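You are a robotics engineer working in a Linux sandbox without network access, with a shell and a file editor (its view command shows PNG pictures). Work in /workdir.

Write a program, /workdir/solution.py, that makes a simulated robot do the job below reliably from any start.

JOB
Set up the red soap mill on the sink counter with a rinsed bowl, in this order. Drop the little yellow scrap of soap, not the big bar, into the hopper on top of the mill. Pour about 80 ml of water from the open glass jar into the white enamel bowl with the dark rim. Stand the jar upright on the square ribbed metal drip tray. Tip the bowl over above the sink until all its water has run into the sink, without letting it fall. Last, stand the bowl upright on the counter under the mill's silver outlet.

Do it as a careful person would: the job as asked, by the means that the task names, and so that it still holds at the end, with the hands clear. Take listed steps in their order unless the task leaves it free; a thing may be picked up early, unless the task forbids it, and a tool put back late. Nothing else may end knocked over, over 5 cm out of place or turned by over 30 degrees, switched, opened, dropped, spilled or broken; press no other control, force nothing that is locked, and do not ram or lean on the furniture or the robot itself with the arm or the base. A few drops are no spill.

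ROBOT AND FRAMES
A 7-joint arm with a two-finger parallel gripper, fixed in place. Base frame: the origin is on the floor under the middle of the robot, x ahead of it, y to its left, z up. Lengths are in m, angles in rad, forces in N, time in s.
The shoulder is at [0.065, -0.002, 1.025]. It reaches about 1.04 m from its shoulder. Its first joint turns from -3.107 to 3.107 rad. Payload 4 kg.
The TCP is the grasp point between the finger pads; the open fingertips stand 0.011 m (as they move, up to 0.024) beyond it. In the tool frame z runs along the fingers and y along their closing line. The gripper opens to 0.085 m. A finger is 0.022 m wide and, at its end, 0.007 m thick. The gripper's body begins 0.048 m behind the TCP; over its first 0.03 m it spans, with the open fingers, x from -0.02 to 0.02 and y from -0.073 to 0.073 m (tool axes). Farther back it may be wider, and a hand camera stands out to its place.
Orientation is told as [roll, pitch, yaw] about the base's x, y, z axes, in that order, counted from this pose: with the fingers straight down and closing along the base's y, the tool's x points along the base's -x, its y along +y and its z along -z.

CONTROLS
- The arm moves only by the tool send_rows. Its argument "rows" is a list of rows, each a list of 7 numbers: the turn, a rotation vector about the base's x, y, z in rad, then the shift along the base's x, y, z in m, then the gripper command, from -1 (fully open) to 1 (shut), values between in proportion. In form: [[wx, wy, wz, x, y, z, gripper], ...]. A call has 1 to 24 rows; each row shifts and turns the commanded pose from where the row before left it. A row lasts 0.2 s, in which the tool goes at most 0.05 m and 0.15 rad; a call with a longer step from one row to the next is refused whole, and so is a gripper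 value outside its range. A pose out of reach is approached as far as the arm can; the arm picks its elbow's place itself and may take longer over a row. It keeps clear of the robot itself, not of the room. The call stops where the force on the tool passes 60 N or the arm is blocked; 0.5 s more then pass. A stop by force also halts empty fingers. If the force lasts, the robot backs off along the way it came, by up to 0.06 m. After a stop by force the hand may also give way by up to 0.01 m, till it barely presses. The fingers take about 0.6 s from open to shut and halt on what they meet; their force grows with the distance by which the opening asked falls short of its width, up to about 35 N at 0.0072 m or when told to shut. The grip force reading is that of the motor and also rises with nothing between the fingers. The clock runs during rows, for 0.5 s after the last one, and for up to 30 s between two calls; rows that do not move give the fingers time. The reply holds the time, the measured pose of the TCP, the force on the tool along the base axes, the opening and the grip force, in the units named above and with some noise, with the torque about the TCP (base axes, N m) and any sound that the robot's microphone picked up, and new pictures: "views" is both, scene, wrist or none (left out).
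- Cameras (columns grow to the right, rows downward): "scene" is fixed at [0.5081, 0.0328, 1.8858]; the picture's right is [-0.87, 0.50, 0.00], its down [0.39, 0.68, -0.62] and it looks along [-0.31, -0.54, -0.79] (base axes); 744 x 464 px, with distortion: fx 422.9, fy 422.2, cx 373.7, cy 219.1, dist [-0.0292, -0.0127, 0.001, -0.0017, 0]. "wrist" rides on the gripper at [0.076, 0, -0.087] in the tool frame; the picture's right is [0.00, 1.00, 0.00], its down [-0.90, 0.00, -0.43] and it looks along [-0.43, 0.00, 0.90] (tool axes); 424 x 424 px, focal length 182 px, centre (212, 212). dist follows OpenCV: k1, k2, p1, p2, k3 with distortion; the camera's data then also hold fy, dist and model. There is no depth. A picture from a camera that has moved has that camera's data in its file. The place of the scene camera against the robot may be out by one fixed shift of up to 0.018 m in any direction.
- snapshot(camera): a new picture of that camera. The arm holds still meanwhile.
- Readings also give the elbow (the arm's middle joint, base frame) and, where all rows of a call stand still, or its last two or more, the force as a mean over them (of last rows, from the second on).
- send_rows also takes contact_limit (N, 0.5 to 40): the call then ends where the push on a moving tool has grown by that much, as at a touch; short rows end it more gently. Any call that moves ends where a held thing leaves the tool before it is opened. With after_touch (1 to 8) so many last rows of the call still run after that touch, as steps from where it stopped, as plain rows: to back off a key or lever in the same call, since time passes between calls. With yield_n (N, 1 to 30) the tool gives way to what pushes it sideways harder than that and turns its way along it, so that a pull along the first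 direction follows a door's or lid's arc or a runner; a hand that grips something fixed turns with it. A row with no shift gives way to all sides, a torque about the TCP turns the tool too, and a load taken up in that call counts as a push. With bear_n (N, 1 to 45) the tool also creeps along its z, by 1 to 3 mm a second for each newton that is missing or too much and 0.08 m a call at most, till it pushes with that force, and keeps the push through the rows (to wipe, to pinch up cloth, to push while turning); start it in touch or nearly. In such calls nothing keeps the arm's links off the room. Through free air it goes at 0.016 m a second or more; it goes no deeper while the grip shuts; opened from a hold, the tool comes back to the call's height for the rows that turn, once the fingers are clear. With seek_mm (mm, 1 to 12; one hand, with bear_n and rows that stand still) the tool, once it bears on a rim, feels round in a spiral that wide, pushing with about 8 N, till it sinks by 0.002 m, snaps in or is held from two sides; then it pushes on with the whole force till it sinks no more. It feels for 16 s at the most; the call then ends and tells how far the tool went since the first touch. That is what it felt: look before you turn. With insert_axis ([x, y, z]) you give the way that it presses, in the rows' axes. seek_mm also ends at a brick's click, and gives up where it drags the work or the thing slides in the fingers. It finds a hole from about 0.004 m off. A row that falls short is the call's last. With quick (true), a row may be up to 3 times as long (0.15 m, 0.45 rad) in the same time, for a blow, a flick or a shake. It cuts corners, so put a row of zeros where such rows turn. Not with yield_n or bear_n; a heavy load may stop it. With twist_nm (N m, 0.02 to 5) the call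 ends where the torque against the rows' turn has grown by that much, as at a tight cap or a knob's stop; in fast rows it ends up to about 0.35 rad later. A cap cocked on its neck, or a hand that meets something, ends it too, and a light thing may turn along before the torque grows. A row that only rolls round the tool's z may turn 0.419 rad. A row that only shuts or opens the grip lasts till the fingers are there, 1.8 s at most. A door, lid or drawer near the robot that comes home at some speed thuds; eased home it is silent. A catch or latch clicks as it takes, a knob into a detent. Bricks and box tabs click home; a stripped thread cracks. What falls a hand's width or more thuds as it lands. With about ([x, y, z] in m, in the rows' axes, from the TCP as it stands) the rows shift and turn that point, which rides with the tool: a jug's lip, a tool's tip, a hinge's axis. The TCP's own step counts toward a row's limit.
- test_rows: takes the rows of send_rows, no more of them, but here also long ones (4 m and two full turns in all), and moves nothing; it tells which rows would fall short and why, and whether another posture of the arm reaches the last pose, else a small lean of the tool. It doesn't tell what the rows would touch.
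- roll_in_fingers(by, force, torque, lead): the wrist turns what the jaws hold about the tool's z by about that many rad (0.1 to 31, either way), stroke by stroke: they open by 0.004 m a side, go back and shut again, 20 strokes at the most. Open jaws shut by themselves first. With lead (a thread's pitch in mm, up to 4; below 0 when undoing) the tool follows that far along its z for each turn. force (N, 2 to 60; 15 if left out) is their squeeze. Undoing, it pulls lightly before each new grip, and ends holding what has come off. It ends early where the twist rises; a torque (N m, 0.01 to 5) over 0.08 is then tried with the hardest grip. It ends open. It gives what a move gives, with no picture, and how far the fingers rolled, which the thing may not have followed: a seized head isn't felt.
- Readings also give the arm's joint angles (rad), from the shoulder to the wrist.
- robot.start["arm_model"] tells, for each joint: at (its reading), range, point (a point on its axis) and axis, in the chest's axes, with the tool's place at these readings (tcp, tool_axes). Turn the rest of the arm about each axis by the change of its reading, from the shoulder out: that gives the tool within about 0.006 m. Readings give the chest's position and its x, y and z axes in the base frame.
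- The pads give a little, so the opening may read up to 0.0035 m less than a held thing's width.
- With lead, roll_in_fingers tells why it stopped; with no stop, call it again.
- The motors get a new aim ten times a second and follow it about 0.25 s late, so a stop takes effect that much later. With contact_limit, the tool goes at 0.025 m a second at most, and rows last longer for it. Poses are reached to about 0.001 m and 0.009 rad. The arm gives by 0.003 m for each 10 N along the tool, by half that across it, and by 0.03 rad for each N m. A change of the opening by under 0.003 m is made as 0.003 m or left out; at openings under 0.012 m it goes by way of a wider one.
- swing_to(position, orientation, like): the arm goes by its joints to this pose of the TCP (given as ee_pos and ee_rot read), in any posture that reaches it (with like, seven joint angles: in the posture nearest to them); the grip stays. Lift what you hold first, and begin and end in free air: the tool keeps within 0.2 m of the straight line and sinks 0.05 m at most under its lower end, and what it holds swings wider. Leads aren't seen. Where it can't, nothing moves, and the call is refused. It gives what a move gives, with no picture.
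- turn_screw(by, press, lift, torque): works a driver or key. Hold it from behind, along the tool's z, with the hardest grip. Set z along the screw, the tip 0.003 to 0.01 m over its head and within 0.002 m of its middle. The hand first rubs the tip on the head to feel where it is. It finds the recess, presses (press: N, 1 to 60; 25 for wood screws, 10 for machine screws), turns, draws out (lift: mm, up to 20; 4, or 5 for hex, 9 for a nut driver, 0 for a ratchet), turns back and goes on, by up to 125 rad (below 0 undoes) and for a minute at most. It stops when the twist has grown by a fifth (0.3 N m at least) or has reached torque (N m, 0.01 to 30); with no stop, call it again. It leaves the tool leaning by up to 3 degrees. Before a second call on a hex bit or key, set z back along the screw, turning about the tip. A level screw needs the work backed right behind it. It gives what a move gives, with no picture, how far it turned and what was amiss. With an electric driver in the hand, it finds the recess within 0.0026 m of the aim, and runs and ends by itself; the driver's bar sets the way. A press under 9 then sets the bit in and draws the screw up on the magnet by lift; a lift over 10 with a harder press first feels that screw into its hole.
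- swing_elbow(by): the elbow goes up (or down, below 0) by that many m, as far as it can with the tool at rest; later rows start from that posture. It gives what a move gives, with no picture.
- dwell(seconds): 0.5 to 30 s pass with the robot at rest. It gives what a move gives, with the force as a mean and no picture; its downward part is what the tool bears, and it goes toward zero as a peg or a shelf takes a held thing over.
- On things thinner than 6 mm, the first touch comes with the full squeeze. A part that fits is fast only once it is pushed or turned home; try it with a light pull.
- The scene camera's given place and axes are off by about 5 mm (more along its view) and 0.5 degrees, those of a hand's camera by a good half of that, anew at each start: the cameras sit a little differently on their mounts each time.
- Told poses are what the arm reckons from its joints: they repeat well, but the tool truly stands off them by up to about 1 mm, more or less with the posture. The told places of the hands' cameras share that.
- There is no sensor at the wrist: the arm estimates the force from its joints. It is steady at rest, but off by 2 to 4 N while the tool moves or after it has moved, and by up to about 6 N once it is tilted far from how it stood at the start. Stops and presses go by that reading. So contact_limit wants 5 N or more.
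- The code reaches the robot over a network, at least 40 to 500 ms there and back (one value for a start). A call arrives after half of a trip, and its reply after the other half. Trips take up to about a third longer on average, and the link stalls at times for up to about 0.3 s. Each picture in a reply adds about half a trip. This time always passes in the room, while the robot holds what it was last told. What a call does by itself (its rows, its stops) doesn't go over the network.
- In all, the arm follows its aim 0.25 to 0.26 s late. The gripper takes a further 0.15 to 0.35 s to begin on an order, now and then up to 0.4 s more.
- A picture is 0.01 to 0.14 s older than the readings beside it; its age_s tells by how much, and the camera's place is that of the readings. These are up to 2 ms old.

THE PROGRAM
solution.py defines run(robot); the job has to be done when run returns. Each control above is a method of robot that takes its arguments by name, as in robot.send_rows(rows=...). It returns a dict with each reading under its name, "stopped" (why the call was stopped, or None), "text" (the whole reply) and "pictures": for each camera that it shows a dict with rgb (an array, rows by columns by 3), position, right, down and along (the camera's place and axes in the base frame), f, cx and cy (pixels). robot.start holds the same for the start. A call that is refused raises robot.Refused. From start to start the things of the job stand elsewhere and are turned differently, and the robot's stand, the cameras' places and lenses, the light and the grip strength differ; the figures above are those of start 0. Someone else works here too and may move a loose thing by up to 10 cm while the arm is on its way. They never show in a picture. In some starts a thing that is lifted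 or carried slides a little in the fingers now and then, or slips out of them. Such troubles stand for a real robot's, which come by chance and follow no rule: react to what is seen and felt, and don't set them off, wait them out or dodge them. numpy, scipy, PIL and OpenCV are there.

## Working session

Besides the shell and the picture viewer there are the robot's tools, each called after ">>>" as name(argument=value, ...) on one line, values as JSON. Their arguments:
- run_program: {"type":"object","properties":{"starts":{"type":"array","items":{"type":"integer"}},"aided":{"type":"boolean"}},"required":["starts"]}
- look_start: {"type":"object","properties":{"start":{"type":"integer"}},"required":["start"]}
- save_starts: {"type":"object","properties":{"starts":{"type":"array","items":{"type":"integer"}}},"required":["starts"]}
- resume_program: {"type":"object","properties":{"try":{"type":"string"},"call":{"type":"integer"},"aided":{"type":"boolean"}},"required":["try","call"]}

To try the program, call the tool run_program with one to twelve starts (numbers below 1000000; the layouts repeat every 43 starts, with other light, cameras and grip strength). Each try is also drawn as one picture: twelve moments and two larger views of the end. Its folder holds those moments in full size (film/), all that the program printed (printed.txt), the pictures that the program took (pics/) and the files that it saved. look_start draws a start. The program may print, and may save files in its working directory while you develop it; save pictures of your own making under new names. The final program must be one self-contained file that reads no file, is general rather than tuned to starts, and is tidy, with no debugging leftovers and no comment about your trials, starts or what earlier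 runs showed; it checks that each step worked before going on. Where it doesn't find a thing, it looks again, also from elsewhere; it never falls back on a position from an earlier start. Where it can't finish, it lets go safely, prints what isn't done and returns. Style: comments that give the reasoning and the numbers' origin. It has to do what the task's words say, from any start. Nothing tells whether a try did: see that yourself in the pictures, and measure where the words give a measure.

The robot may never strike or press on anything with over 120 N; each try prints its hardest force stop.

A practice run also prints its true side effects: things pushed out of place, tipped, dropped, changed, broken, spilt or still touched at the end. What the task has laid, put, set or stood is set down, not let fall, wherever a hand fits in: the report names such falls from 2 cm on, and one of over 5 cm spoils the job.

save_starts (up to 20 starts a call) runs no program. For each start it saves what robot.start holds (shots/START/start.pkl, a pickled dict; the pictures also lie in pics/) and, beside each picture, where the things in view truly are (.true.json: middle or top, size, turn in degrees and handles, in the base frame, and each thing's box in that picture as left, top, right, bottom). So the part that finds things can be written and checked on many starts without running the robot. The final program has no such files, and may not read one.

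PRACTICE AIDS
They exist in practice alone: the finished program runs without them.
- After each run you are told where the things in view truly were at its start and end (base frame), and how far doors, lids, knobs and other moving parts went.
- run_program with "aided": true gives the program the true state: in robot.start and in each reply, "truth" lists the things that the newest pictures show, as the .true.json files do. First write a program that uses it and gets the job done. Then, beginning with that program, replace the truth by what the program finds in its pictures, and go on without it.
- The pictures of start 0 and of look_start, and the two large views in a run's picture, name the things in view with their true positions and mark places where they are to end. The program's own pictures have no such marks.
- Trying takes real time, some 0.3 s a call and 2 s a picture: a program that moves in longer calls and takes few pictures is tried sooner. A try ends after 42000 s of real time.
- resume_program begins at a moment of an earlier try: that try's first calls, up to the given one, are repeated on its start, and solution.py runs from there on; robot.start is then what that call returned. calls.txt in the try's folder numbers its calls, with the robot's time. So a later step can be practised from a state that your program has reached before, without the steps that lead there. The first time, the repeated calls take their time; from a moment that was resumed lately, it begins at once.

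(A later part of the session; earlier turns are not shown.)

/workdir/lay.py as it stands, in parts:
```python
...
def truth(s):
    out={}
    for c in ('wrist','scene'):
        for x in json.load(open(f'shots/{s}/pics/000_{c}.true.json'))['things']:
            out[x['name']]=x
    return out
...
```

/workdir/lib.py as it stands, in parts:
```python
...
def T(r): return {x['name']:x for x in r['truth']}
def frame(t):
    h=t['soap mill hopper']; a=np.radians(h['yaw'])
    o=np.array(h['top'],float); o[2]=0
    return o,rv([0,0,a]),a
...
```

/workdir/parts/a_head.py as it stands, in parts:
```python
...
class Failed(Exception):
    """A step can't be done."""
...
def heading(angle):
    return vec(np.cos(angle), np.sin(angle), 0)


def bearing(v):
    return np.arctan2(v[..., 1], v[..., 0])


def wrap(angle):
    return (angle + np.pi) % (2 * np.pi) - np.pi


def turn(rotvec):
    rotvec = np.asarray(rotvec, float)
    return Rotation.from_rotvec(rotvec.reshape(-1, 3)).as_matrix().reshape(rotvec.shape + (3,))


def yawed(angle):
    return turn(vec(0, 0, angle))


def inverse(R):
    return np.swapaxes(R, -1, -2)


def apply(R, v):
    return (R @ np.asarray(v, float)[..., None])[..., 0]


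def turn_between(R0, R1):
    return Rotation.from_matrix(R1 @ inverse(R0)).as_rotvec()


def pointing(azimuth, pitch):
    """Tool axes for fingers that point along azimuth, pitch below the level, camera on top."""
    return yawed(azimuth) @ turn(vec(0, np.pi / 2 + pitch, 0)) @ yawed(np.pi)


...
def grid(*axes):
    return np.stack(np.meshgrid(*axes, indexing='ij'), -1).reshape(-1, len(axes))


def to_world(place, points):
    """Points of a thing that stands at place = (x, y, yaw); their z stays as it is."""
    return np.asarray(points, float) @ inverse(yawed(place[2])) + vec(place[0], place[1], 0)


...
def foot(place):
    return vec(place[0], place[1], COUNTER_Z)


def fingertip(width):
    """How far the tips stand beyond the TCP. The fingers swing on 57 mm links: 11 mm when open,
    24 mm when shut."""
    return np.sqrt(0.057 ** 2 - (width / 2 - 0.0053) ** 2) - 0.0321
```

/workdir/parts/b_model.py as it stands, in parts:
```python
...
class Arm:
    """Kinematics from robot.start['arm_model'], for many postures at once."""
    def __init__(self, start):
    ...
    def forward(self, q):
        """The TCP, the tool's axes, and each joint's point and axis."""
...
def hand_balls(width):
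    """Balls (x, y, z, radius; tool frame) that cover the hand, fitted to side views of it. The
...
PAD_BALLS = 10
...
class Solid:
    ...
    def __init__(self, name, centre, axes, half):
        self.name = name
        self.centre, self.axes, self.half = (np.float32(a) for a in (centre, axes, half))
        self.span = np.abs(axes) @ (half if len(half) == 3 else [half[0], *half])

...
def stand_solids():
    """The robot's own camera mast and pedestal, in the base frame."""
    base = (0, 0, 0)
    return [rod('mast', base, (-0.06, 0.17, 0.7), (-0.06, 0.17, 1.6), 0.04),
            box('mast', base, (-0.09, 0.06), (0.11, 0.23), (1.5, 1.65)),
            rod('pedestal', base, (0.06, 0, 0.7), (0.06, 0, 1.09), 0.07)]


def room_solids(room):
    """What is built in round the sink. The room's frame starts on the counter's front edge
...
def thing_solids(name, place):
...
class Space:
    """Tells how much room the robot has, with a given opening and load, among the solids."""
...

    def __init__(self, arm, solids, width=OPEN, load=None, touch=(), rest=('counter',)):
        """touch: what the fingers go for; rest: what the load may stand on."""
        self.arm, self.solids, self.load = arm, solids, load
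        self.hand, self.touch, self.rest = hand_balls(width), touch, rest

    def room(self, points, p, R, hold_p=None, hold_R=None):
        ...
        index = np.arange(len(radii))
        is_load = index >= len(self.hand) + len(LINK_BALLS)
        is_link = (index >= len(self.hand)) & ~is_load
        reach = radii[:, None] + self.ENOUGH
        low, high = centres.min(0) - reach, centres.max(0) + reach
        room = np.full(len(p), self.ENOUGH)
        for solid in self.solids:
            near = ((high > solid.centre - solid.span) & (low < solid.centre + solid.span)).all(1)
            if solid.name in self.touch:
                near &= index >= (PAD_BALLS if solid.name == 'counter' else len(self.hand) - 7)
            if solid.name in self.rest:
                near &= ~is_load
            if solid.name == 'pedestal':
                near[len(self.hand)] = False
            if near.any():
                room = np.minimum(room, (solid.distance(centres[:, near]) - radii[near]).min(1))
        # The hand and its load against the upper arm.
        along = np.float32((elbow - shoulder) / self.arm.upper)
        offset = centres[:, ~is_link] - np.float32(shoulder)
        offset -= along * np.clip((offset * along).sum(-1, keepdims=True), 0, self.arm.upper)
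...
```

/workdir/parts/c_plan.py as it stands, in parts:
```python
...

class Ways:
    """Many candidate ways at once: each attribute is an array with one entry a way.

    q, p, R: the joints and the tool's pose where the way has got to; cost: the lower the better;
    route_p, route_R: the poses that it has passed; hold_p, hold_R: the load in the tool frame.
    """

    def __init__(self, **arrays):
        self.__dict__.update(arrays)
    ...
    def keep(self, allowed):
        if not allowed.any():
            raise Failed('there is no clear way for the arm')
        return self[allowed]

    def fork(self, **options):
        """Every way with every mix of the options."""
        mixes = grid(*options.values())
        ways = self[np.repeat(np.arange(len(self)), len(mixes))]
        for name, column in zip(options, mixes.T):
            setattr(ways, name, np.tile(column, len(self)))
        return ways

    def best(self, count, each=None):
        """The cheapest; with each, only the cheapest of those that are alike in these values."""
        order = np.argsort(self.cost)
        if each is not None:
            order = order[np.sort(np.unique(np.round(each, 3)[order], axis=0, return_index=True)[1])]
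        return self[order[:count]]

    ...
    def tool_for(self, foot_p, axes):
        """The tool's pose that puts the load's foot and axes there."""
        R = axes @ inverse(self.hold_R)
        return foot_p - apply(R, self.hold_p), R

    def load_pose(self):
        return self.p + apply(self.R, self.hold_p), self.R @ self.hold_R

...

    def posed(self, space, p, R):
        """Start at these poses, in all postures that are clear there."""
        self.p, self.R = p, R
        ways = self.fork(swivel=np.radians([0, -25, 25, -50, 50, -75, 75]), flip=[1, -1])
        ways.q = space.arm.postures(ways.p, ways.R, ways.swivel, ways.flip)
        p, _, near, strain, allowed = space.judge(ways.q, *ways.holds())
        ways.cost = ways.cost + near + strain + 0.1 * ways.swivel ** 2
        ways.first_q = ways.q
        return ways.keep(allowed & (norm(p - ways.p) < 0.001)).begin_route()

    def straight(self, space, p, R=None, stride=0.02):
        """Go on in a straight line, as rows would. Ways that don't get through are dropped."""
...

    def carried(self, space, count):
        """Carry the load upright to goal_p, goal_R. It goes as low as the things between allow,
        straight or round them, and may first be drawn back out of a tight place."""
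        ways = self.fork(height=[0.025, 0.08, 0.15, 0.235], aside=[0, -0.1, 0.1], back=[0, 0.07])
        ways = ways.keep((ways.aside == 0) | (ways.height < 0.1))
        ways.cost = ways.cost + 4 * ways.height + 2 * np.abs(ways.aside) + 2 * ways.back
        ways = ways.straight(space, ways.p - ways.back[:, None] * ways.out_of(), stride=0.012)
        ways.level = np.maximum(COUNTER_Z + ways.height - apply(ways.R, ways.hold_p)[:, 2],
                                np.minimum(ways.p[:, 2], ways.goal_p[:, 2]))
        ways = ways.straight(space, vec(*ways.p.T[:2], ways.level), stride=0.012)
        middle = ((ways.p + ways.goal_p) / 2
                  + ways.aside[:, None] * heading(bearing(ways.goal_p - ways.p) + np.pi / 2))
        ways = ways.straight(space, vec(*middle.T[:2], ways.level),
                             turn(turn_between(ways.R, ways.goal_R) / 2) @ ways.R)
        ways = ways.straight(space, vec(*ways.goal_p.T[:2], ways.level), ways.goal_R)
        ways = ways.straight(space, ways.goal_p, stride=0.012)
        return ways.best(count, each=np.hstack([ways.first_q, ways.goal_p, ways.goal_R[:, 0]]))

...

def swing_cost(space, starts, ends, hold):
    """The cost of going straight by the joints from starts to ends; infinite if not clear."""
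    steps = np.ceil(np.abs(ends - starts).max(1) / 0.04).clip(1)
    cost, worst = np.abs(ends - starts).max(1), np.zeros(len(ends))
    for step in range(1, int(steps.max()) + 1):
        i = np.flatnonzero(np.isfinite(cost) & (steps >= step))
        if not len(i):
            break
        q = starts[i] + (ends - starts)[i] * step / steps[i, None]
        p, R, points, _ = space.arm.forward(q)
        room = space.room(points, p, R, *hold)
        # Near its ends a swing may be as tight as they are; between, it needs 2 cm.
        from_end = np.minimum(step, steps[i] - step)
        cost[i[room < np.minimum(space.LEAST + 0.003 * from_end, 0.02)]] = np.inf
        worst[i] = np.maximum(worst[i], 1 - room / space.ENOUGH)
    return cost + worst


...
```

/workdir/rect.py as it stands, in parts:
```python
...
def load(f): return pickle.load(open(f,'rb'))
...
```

```bash
cd /workdir; python3 - <<'E'
s=open('parts/b_model.py').read()
s=s.replace('''    def __init__(self, arm, solids, width=OPEN, load=None, touch=(), rest=('counter',)):
        """touch: what the fingers go for; rest: what the load may stand on."""
        self.arm, self.solids, self.load = arm, solids, load
        self.hand, self.touch, self.rest = hand_balls(width), touch, rest
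''','''    def __init__(self, arm, places, width=OPEN, load=None, without=None, rest='counter'):
        """without: the thing that the fingers go for or leave; rest: what the load may touch."""
        self.arm, self.hand, self.load, self.rest = arm, hand_balls(width), load, rest
        self.reaching = (load or without) == 'soap'     # the pads then go down to the counter
        self.solids = stand_solids()
        for name, place in places.items():
            if name not in (load, without):
                self.solids += room_solids(place) if name == 'room' else thing_solids(name, place)
''')
s=s.replace('''            if solid.name in self.touch:
                near &= index >= (PAD_BALLS if solid.name == 'counter' else len(self.hand) - 7)
            if solid.name in self.rest:
''','''            if solid.name == 'counter' and self.reaching:
                near &= index >= PAD_BALLS
            if solid.name in ('counter', self.rest):
''')
s=s.replace("(-0.06, 0.17, 0.7), (-0.06, 0.17, 1.6)","(-0.06, 0.165, 0.7), (-0.06, 0.165, 1.6)")
open('parts/b_model.py','w').write(s)
s=open('parts/c_plan.py').read()
a=s.index("    def carried("); b=s.index("def swing_cost")
s=s[:a]+'''    def carried(self, space, goal_p, goal_R):
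        """Carry the load upright to these poses: low and straight where that can be done, else
        round or over what is between, if need be after drawing it out of a tight place."""
        self.goal_p, self.goal_R = goal_p, goal_R
        self.origin = np.arange(len(self))
        found, todo = [], self
        for height, aside, back in CARRY_WAYS:
            try:
                found.append(todo.carried_by(space, height, aside, back))
            except Failed:
                continue
            # Those that got through without a squeeze need no other way.
            easy = found[-1].cost - self.cost[found[-1].origin] < 2.5
            todo = todo[~np.isin(todo.origin, found[-1].origin[easy])]
            if not len(todo):
                break
        if not found:
            raise Failed('there is no clear way to carry the ' + space.load)
        ways = Ways(**{name: np.concatenate([getattr(w, name) for w in found])
                       for name in vars(found[0])})
        return ways.best(len(ways), each=ways.origin[:, None])

    def carried_by(self, space, height, aside, back):
        ways = self[:]
        ways.cost = ways.cost + 5 * height + 3 * abs(aside) + 3 * back
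        clear = COUNTER_Z + LIFT - apply(ways.R, ways.hold_p)[:, 2]
        ways.level = np.maximum(clear + height - LIFT, np.minimum(ways.p[:, 2], ways.goal_p[:, 2]))
        drawn = ways.p - back * ways.R[:, :, 2] * [1, 1, 0]
        ways = ways.straight(space, drawn, stride=0.012)
        ways = ways.straight(space, vec(*ways.p.T[:2], ways.level))
        middle = (ways.p + ways.goal_p) / 2 + aside * heading(bearing(ways.goal_p - ways.p) + np.pi / 2)
        ways = ways.straight(space, vec(*middle.T[:2], ways.level),
                             turn(turn_between(ways.R, ways.goal_R) / 2) @ ways.R)
        ways = ways.straight(space, vec(*ways.goal_p.T[:2], ways.level), ways.goal_R)
        return ways.straight(space, ways.goal_p)

    def reachable(self, space, p, R):
        """Those ways for whose poses p, R there is a clear posture, with the cost of the best."""
        trial = self[:]
        trial.origin, trial.cost = np.arange(len(self)), np.zeros(len(self))
        trial = trial.posed(space, p, R, swivels=(0, -45, 45))
        trial = trial.best(len(trial), each=trial.origin[:, None])
        ways = self[trial.origin]
        ways.outlook = trial.cost
        return ways

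    def promising(self, count, each):
        """The count ways with the least cost and outlook; at most a few of those alike in each."""
        order = np.argsort(self.cost + self.outlook)
        kind = np.unique(np.round(each, 3)[order], axis=0, return_inverse=True)[1].ravel()
        rank = np.tril(kind[:, None] == kind).sum(1) if len(kind) < 500 else None
        if rank is None:
            by_kind = np.argsort(kind, kind='stable')
            rank = np.empty(len(kind), int)
            rank[by_kind] = np.arange(len(kind)) - np.searchsorted(kind[by_kind], kind[by_kind])
        return self[order[np.argsort(rank, kind='stable')[:count]]]


'''+s[b:]
s=s.replace('''        rank = np.tril(kind[:, None] == kind).sum(1) if len(kind) < 500 else None
        if rank is None:
            by_kind = np.argsort(kind, kind='stable')
            rank = np.empty(len(kind), int)
            rank[by_kind] = np.arange(len(kind)) - np.searchsorted(kind[by_kind], kind[by_kind])
''','''        by_kind = np.argsort(kind, kind='stable')
        rank = np.empty(len(kind), int)
        rank[by_kind] = np.arange(len(kind)) - np.searchsorted(kind[by_kind], kind[by_kind])
''')
s=s.replace("def posed(self, space, p, R):","def posed(self, space, p, R, swivels=(0, -25, 25, -50, 50, -75, 75)):").replace("swivel=np.radians([0, -25, 25, -50, 50, -75, 75])","swivel=np.radians(swivels)")
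s=s.replace("class Ways:",'''LIFT = 0.025        # things are carried this high where they can: clear of the tray's rim
# Ways to carry, best first: height of the load's foot, bend to the left, draw back at the start.
CARRY_WAYS = [(LIFT, 0, 0), (LIFT, 0.09, 0), (LIFT, -0.09, 0), (0.085, 0, 0), (LIFT, 0, 0.08),
              (0.085, 0, 0.08), (0.085, 0.12, 0), (0.085, -0.12, 0), (0.235, 0, 0), (0.235, 0, 0.08)]


class Ways:''')
open('parts/c_plan.py','w').write(s)
E
cat > parts/d_steps.py <<'E'
# ---------------------------------------------------------------------------------- the steps' ways

EVERY_15 = np.radians(np.arange(0, 360, 15))
EVERY_20 = np.radians(np.arange(0, 360, 20))
STAND_OFF = 0.085       # the last look before a grip is taken from this far back
BOWL_OPENING = 0.04     # 18 mm of play on either side of the wall
POUR_TILTS = np.radians([0, 20, 40, 55, 66, 76, 86])
TIP_TILTS = np.radians([0, 30, 60, 90, 120])


def gripped(ways, place, axes):
    """Note how a thing with these axes at this place lies in the hand at the ways' grips."""
    ways.hold_p = apply(inverse(ways.grip_R), foot(place) - ways.grip_p)
    ways.hold_R = inverse(ways.grip_R) @ axes
    return ways


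def soap_grips(arm, places):
    """Across the scrap's width or, if it lies too close to something for that, its length. The
    hand leans only about its closing line, so that both pads come down equally far."""
    place = places['soap']
    for quarter, opening, skews in ((0, 0.05, [0]), (0, 0.042, [0, -12, 12]), (1, 0.06, [0, -8, 8])):
        ways = Ways.one(opening=opening, size=SOAP_SIZE[1 - quarter]).fork(
            half=[0, np.pi], skew=np.radians(skews), pitch=np.radians([90, 75, 60, 45, 35, 105, 120]))
        ways.cost = 0.8 * np.cos(ways.pitch) ** 2 + 3 * np.abs(ways.skew)
        along = place[2] + ways.half + ways.skew
        ways.grip_R = pointing(along + quarter * np.pi / 2, ways.pitch)
        # The pads' lowest corner ends 1.5 mm over the counter, their lower part beside the middle.
        tip, cos, sin = fingertip(ways.size), np.cos(ways.pitch), np.sin(ways.pitch)
        ways.grip_p = foot(place) - apply(ways.grip_R, vec(-0.008 * cos, 0, tip - 0.005))
        ways.grip_p[:, 2] = COUNTER_Z + 0.0015 + tip * sin + 0.011 * np.abs(cos)
        ways = gripped(ways, place, yawed(along))
        try:
            ways = ways.posed(Space(arm, places, opening),
                              ways.grip_p - STAND_OFF * ways.grip_R[:, :, 2], ways.grip_R)
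            ways = ways.straight(Space(arm, places, opening, without='soap'), ways.grip_p, stride=0.008)
            return ways.straight(Space(arm, places, ways.size[0], load='soap'), ways.route_p[:, 0])
        except Failed:
            continue
    raise Failed('there is no clear grip on the soap')


def soap_drops(ways, arm, places, width):
    """Over the hopper, turned so that the scrap's shadow fits well into the opening."""
    mill = places['mill']
    ways = ways.fork(azimuth=EVERY_15, pitch=np.radians(np.arange(10, 91, 10)))
    R = pointing(mill[2] + ways.azimuth, ways.pitch)
    # The scrap's corners are rounded by about 2 mm.
    corners = grid((-0.018, 0.018), (-0.012, 0.012), (-0.005, 0.005)) @ inverse(R @ ways.hold_R)
    spare = (HOPPER_HALF - np.abs(corners @ yawed(mill[2]))[..., :2].max(1)).min(1)
    middle = apply(R, ways.hold_p + ways.hold_R[:, :, 2] * SOAP_SIZE[2] / 2)
    pad = fingertip(width) * np.sin(ways.pitch) + 0.011 * np.cos(ways.pitch)
    height = np.maximum(pad + 0.008, 0.002 - middle[:, 2] - corners[..., 2].min(1))
    ways.drop_p, ways.drop_R = vec(mill[0] - middle[:, 0], mill[1] - middle[:, 1], HOPPER_Z + height), R
    ways.cost = ways.cost + (np.maximum(0.009 - spare, 0) / 0.003) ** 2
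    ways = ways.keep(spare > 0.002)
    space = Space(arm, places, width + 0.02, load='soap', rest='mill')
    ways = ways.posed(space, ways.drop_p + 0.04 * UP, ways.drop_R)
    return ways.straight(space, ways.drop_p, stride=0.01)


def jar_grips(arm, places):
    """From the side, round the middle. The hand dips so far that the camera sees the water over
    the label, and no farther, or the palm would meet the glass."""
    place = places['jar']
    ways = Ways.one(opening=OPEN, size=2 * JAR_R).fork(
        azimuth=EVERY_15, pitch=np.radians([18, 26]), height=[0.09, 0.11])
    ways.cost = 15 * (ways.height - 0.09)
    ways.grip_R, ways.grip_p = pointing(ways.azimuth, ways.pitch), foot(place) + ways.height[:, None] * UP
    ways = gripped(ways, place, yawed(ways.azimuth))
    ways = ways.posed(Space(arm, places), ways.grip_p - STAND_OFF * ways.grip_R[:, :, 2], ways.grip_R)
    ways = ways.straight(Space(arm, places, without='jar'), ways.grip_p, stride=0.012)
    return ways.straight(Space(arm, places, 2 * JAR_R, load='jar'), ways.p + LIFT * UP, stride=0.012)


def jar_top_grips(arm, places):
    """From above, round the shoulder: only to move the jar out of a place too tight to pour from."""
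    place = places['jar']
    ways = Ways.one(opening=OPEN, size=2 * JAR_R).fork(azimuth=EVERY_15, pitch=np.radians([90, 70, 55]))
    ways.cost = np.cos(ways.pitch) ** 2
    ways.grip_R = pointing(ways.azimuth, ways.pitch)
    ways.grip_p = np.tile(foot(place) + (JAR_H - 0.03) * UP, (len(ways), 1))
    ways = gripped(ways, place, yawed(ways.azimuth))
    ways = ways.posed(Space(arm, places), ways.grip_p - STAND_OFF * ways.grip_R[:, :, 2], ways.grip_R)
    ways = ways.straight(Space(arm, places, without='jar'), ways.grip_p, stride=0.012)
    return ways.straight(Space(arm, places, 2 * JAR_R, load='jar'), ways.p + LIFT * UP, stride=0.012)


def tilted(ways, tilt, lip, lip_r, lip_h):
    """The tool's pose with the load tilted toward ways.toward and its lip's low point at lip."""
    lean = turn(np.reshape(tilt, (-1, 1)) * heading(ways.toward + np.pi / 2))
    return ways.tool_for(lip - apply(lean, lip_r * heading(ways.toward) + lip_h * UP),
                         lean @ yawed(ways.facing))


def pour_pose(ways, bowl, tilt):
    """Upright, the jar hangs beside the bowl. As it tilts its lip comes in and down, to 20 mm short
    of the bowl's middle and about 35 mm over the rim; the stream carries a little forward."""
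    short = np.interp(tilt, POUR_TILTS[[0, 2, 3]], [0.085, 0.035, 0.02])
    height = np.interp(tilt, POUR_TILTS, [0.2, 0.19, 0.162, 0.128, 0.106, 0.095, 0.095])
    lip = foot(bowl) - short * heading(ways.toward) + (height + ways.higher[:, None]) * UP
    return tilted(ways, tilt, lip, JAR_LIP_R, JAR_H)


def pours(ways, arm, places, count):
    """Carry the jar beside the bowl and roll it sideways, so that it lies on a finger."""
    space = Space(arm, places, 2 * JAR_R, load='jar')
    ways = ways.fork(toward=EVERY_20, side=[1, -1], higher=[0, 0.02])
    ways.facing = ways.toward + ways.side * np.pi / 2
    swing = np.abs(wrap(ways.facing - bearing(ways.load_pose()[1][:, :, 0])))
    ways.cost = ways.cost + 25 * ways.higher + 0.3 * swing
    ways = ways.keep(swing < 2.2)
    for tilt in POUR_TILTS[[0, -1]]:
        ways = ways.reachable(space, *pour_pose(ways, places['bowl'], tilt))
    ways = ways.promising(count, each=np.c_[ways.q, ways.side])
    ways = ways.carried(space, *pour_pose(ways, places['bowl'], 0))
    upright_q, upright_p, upright_R, route = ways.q, ways.p, ways.R, (ways.route_p, ways.route_R)
    return there_and_back(ways, space, lambda w, tilt: pour_pose(w, places['bowl'], tilt), POUR_TILTS[1:])


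def there_and_back(ways, space, pose_at, tilts):
    """Keep those ways from whose end the load can be tilted; they come back to where they were."""
    trial = ways[:]
    trial.index = np.arange(len(ways))
    for tilt in tilts:
        trial = trial.straight(space, *pose_at(trial, tilt), stride=0.015)
    ways = ways[trial.index]
    ways.cost = ways.cost + 0.5 * (trial.cost - ways.cost)
    return ways


def set_downs(ways, arm, places, load, count, width, opening, rest='counter'):
    """Carry the load to over ways.spot, facing ways.facing, lower it, open and draw back."""
    space = Space(arm, places, width, load=load, rest=rest)
    swing = np.abs(wrap(ways.facing - bearing(ways.load_pose()[1][:, :, 0])))
    ways.cost = ways.cost + 0.2 * swing
    ways = ways.keep(swing < 2.6)
    ways = ways.reachable(space, *ways.tool_for(ways.spot, yawed(ways.facing)))
    ways = ways.promising(count, each=np.c_[ways.q, ways.facing])
    ways = ways.carried(space, *ways.tool_for(ways.spot + (LIFT - 0.005) * UP, yawed(ways.facing)))
    ways = ways.straight(space, ways.p - (LIFT - 0.005) * UP, stride=0.01)
    return ways.straight(Space(arm, places, opening, without=load),
                         ways.p - STAND_OFF * ways.R[:, :, 2], stride=0.012)


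def tray_stands(ways, arm, places, count):
    """As near the tray's middle as the filter's spout above it lets the camera come; 30 mm off
    the middle the foot is still 10 mm inside the rim."""
    ways = ways.fork(facing=EVERY_15, dx=[0, -0.028, 0.028], dy=[0, -0.028, 0.028])
    ways.spot = to_world(places['tray'], vec(ways.dx, ways.dy, COUNTER_Z + TRAY_FLOOR))
    ways.cost = ways.cost + 20 * np.hypot(ways.dx, ways.dy)
    return set_downs(ways, arm, places, 'jar', count, 2 * JAR_R, OPEN, rest='tray')


def bowl_grips(arm, places):
    """By the wall, one finger inside, the pads along the wall's lean and 27 mm down it: deep
    enough to bear the bowl's lever, and still above the water."""
    place = places['bowl']
    ways = Ways.one(opening=BOWL_OPENING, size=0.003).fork(
        at=EVERY_20, camera=[1, -1], pitch=np.radians([90, 70, 110]))
    ways.cost = 5 * np.cos(ways.pitch) ** 2
    wall = yawed(ways.at) @ turn([0, BOWL_FLARE, 0])
    ways.grip_R = wall @ pointing(ways.camera * np.pi / 2, ways.pitch)
    rim = foot(place) + (BOWL_R - 0.001) * heading(ways.at) + BOWL_H * UP
    ways.grip_p = rim - 0.003 * wall[:, :, 2]
    ways = gripped(ways, place, yawed(ways.at))
    ways = ways.posed(Space(arm, places, BOWL_OPENING),
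                      ways.grip_p - STAND_OFF * ways.grip_R[:, :, 2], ways.grip_R)
    ways = ways.straight(Space(arm, places, BOWL_OPENING, without='bowl'), ways.grip_p, stride=0.012)
    return ways.straight(Space(arm, places, 0.003, load='bowl'), ways.p + LIFT * UP, stride=0.012)


def tip_pose(ways, room, tilt):
    """The bowl turns about the point of its rim that the water leaves by, which sinks a little."""
    height = COUNTER_Z + np.interp(tilt, TIP_TILTS[[0, 2, 3]], [BOWL_H + LIFT, 0.085, 0.05])
    return tilted(ways, tilt, to_world(room, vec(ways.sink_x, ways.sink_y, height)), BOWL_R, BOWL_H)


def tips(ways, arm, places, count):
    """Carry the bowl over the basin, which spans x = +-0.22 and y = 0.13 to 0.49, and tip it away
    from the fingers so that they stay dry. The lip stays 9 cm or more inside the basin."""
    space = Space(arm, places, 0.003, load='bowl')
    ways = ways.fork(facing=EVERY_20, sink_x=[0.11, 0.04, -0.1], sink_y=[0.23, 0.28], off=[0, -0.7, 0.7])
    ways.toward = ways.facing + np.pi + ways.off
    swing = np.abs(wrap(ways.facing - bearing(ways.load_pose()[1][:, :, 0])))
    # The water runs on ahead of the lip, and the bowl behind it shall be over the basin too.
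    for ahead in (0.06, -BOWL_R):
        x, y, _ = (vec(ways.sink_x, ways.sink_y, 0) + ahead * heading(ways.toward - places['room'][2])).T
        ways.cost = ways.cost + 30 * np.maximum(np.maximum(np.abs(x) - 0.15, 0.2 - y), 0)
    ways.cost = ways.cost + 0.2 * swing + 0.8 * np.abs(ways.off)
    ways = ways.keep(swing < 2.6).best(40 * count)
    for tilt in TIP_TILTS[[0, -1]]:
        ways = ways.reachable(space, *tip_pose(ways, places['room'], tilt))
    ways = ways.promising(count, each=np.c_[ways.q, ways.facing])
    ways = ways.carried(space, *tip_pose(ways, places['room'], 0))
    return there_and_back(ways, space, lambda w, tilt: tip_pose(w, places['room'], tilt), TIP_TILTS[1:])


def outlet_spot(places):
    return to_world(places['mill'], [OUTLET_X, 0, COUNTER_Z])


def outlet_stands(ways, arm, places, count):
    ways = ways.fork(facing=EVERY_15)
    ways.spot = np.tile(outlet_spot(places), (len(ways), 1))
    return set_downs(ways, arm, places, 'bowl', count, 0.003, BOWL_OPENING - 0.01)


def varied(ways, count):
    """The best of the ways, as unlike in their grips as they can be."""
    ways.outlook = np.zeros(len(ways))
    return ways.promising(count, each=np.c_[ways.grip_R[:, :, 2], ways.flip])


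def jar_ways(arm, places):
    """Grips on the jar from which the pour and the tray can both be reached."""
    ways = pours(varied(jar_grips(arm, places), 60), arm, places, 300)
    return tray_stands(varied(ways, 30), arm, places, 200)


def bowl_ways(arm, places):
    """Grips on the bowl from which the sink and the mill can both be reached."""
    ways = tips(varied(bowl_grips(arm, places), 50), arm, places, 300)
    return outlet_stands(varied(ways, 40), arm, places, 200)


E
sed -i '/upright_q, upright_p, upright_R, route/d' parts/d_steps.py
cat > build.py <<'E'
import glob,sys
src=''.join(open(f).read() for f in sorted(glob.glob('/workdir/parts/*.py'))).rstrip()+'\n'
open('/workdir/src.py','w').write(src)
tail=''.join(open('/workdir/'+f).read() for f in sys.argv[1:])
open('/workdir/solution.py','w').write(src+('\n\n'+tail if tail else ''))
E
cat > tplan.py <<'E'
import sys,time,pickle,numpy as np
import src as S, lay
np.set_printoptions(precision=2,suppress=True,linewidth=170)
def places_of(s):
    t=lay.truth(s)
    if 'soap end' not in t: t={**lay.truth(s+43 if s+43<60 else s),**t}
    o,F,yaw=lay.frame(t); a=np.radians(yaw)
    pl=lambda p,y:np.array([p[0],p[1],y])
    P=dict(room=pl(o+F@[-0.72,-0.15,0],a),mill=pl(o,a),pusher=pl(o+F@[-0.03,0.14,0],a))
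    for k,n in (('soap','soap end'),('jar','glass jar'),('bowl','enamel bowl'),('tray','drip tray')):
        if n in t: P[k]=pl(lay.P(t[n]),np.radians(t[n]['yaw']))
    return P
def one(s,which):
    st=pickle.load(open(f'shots/{s}/start.pkl','rb')); arm=S.Arm(st); P=places_of(s); out='%2d'%s; yaw=P['room'][2]
    D=lambda a:int(round(np.degrees(S.wrap(a-yaw))))
    if 's' in which and 'soap' in P:
        t=time.time()
        try:
            w=S.soap_grips(arm,P); n=len(w); w=w.best(1); out+=' soap n%3d c%.1f p%3d o%d'%(n,w.cost[0],np.degrees(w.pitch[0]),w.opening[0]*1000)
            d=S.soap_drops(S.Ways.one(hold_p=w.hold_p[0],hold_R=w.hold_R[0]),arm,P,w.size[0]).best(1); out+=' drop c%.1f az%3d p%2d'%(d.cost[0],np.degrees(d.azimuth[0]),np.degrees(d.pitch[0]))
        except S.Failed as e: out+=' SOAP FAIL '+str(e)
        out+=' %.0fs |'%(time.time()-t)
    P.pop('soap',None)
    if 'j' in which:
        t=time.time()
        try:
            w=S.jar_ways(arm,P); n=len(w); w=w.best(1); out+=' jar n%3d c%4.1f az%4d h%.2f pour%4d/%+d tray%4d zmax%.2f'%(n,w.cost[0],D(w.azimuth[0]),w.height[0],D(w.toward[0]),w.side[0],D(w.facing[0]),w.route_p[0,3:,2].max())
        except S.Failed as e: out+=' JAR FAIL '+str(e)
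        out+=' %.0fs |'%(time.time()-t)
    P['jar']=P['tray']
    if 'b' in which:
        t=time.time()
        try:
            w=S.bowl_ways(arm,P); n=len(w); w=w.best(1); out+=' bowl n%3d c%4.1f at%4d p%3d tip%4d x%.2f put%4d'%(n,w.cost[0],D(w.at[0]),np.degrees(w.pitch[0]),D(w.toward[0]),w.sink_x[0],D(w.facing[0]))
        except S.Failed as e: out+=' BOWL FAIL '+str(e)
        out+=' %.0fs'%(time.time()-t)
    return out
if __name__=='__main__':
    from multiprocessing import Pool
    ss=eval(sys.argv[2])
    with Pool(2) as p:
        for o in p.starmap(one,[(s,sys.argv[1]) for s in ss]): print(o)
E
export OMP_NUM_THREADS=1 OPENBLAS_NUM_THREADS=1; python3 build.py; time python3 tplan.py sjb "[0,1,2,6]"
```

```text
 0 soap n 32 c1.8 p 59 o42 drop c0.4 az  0 p10 0s | jar n 93 c 4.6 az -15 h0.09 pour -65/+1 tray  15 zmax1.09 8s | bowl n120 c 3.4 at-165 p 70 tip  15 x0.04 put 165 11s
 1 soap n 54 c0.3 p119 o50 drop c0.5 az  0 p50 0s | jar n152 c 6.0 az  30 h0.09 pour -70/+1 tray  90 zmax1.05 7s | bowl n131 c 3.4 at-170 p 70 tip  10 x0.04 put 165 8s
 2 soap n 33 c1.4 p 35 o50 drop c0.5 az  0 p59 0s | jar n132 c 6.8 az 120 h0.09 pour  25/+1 tray  60 zmax1.05 9s | bowl n145 c 3.7 at 165 p 70 tip   5 x0.04 put 150 13s
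 6 soap n 68 c0.1 p 90 o50 drop c0.5 az  0 p50 0s | JAR FAIL there is no clear way for the arm 0s | bowl n106 c 4.2 at-175 p110 tip  25 x0.04 put-165 14s
real	0m39.481s
user	1m7.533s
sys	0m4.759s
```

```bash
cd /workdir && ls && wc -l parts/*.py && cat build.py && cat parts/a_head.py
```

```text
__pycache__
build.py
cal.py
calib.py
fing.py
fing2.py
fing3.py
kin0.py
lay.py
lib.py
mont.py
parts
pics
rect.py
ringcal.pkl
runs
shots
show_truth.py
solution.py
src.py
start0
tplan.py
v
  119 parts/a_head.py
  245 parts/b_model.py
  197 parts/c_plan.py
  225 parts/d_steps.py
  786 total
import glob,sys
src=''.join(open(f).read() for f in sorted(glob.glob('/workdir/parts/*.py'))).rstrip()+'\n'
open('/workdir/src.py','w').write(src)
tail=''.join(open('/workdir/'+f).read() for f in sys.argv[1:])
open('/workdir/solution.py','w').write(src+('\n\n'+tail if tail else ''))
"""Set up the soap mill with a rinsed bowl.

The steps: soap scrap into the hopper, about 80 ml from the jar into the bowl, jar onto the drip
tray, bowl emptied over the sink, bowl under the mill's outlet.

Things are found by matching their known shapes against the pictures. Every move is first played
through on a model of the arm among the things found, for many ways of gripping and carrying at
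once, and the way with the most room is taken. All poses are in the base frame, in m and rad.
"""
import itertools

import cv2
import numpy as np
from scipy.ndimage import map_coordinates
from scipy.optimize import brentq, minimize
from scipy.spatial.transform import Rotation

# Sizes of the things, measured in calibrated close-up pictures. Heights count from a thing's foot.
COUNTER_Z = 0.91
SOAP_SIZE = np.array([0.040, 0.026, 0.012])
JAR_R, JAR_H = 0.032, 0.173
JAR_RING_R, JAR_RING_H = 0.0275, 0.162      # the tan thread ring under the mouth
JAR_LIP_R = 0.026
BOWL_R, BOWL_H, BOWL_FOOT_R = 0.060, 0.060, 0.042   # BOWL_R, BOWL_H: middle of the dark rim
BOWL_FLARE = np.radians(17)                 # the wall's lean
TRAY_HALF, TRAY_H, TRAY_FLOOR = 0.085, 0.012, 0.003
HOPPER_HALF = np.array([0.029, 0.022])      # the opening; its long side lies along the drum
HOPPER_Z = 1.128
OUTLET_X = -0.088                           # the outlet's mouth, from the hopper along the drum

# The hand (from the robot's description).
OPEN = 0.085
TOOL_DOWN = np.diag([-1.0, 1.0, -1.0])      # the tool's axes at orientation [0, 0, 0]
CAMERA_AT = np.array([0.076, 0.0, -0.087])
CAMERA_DIP = np.arcsin(0.43)                # it looks this much toward the fingers

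UP = np.array([0.0, 0.0, 1.0])


class Failed(Exception):
    """A step can't be done."""


# ---------------------------------------------------------------------------------- geometry
# All of these work on single values and on arrays of them.

def vec(x, y, z):
    return np.stack(np.broadcast_arrays(x, y, z), -1).astype(float)


def norm(v):
    return np.linalg.norm(v, axis=-1)


def heading(angle):
    return vec(np.cos(angle), np.sin(angle), 0)


def bearing(v):
    return np.arctan2(v[..., 1], v[..., 0])


def wrap(angle):
    return (angle + np.pi) % (2 * np.pi) - np.pi


def turn(rotvec):
    rotvec = np.asarray(rotvec, float)
    return Rotation.from_rotvec(rotvec.reshape(-1, 3)).as_matrix().reshape(rotvec.shape + (3,))


def yawed(angle):
    return turn(vec(0, 0, angle))


def inverse(R):
    return np.swapaxes(R, -1, -2)


def apply(R, v):
    return (R @ np.asarray(v, float)[..., None])[..., 0]


def turn_between(R0, R1):
    return Rotation.from_matrix(R1 @ inverse(R0)).as_rotvec()


def pointing(azimuth, pitch):
    """Tool axes for fingers that point along azimuth, pitch below the level, camera on top."""
    return yawed(azimuth) @ turn(vec(0, np.pi / 2 + pitch, 0)) @ yawed(np.pi)


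def circle(radius, z, count):
    return radius * heading(np.linspace(0, 2 * np.pi, count, endpoint=False)) + z * UP


def grid(*axes):
    return np.stack(np.meshgrid(*axes, indexing='ij'), -1).reshape(-1, len(axes))


def to_world(place, points):
    """Points of a thing that stands at place = (x, y, yaw); their z stays as it is."""
    return np.asarray(points, float) @ inverse(yawed(place[2])) + vec(place[0], place[1], 0)


def to_local(place, points):
    return (np.asarray(points, float) - vec(place[0], place[1], 0)) @ yawed(place[2])


def foot(place):
    return vec(place[0], place[1], COUNTER_Z)


def fingertip(width):
    """How far the tips stand beyond the TCP. The fingers swing on 57 mm links: 11 mm when open,
    24 mm when shut."""
    return np.sqrt(0.057 ** 2 - (width / 2 - 0.0053) ** 2) - 0.0321
```

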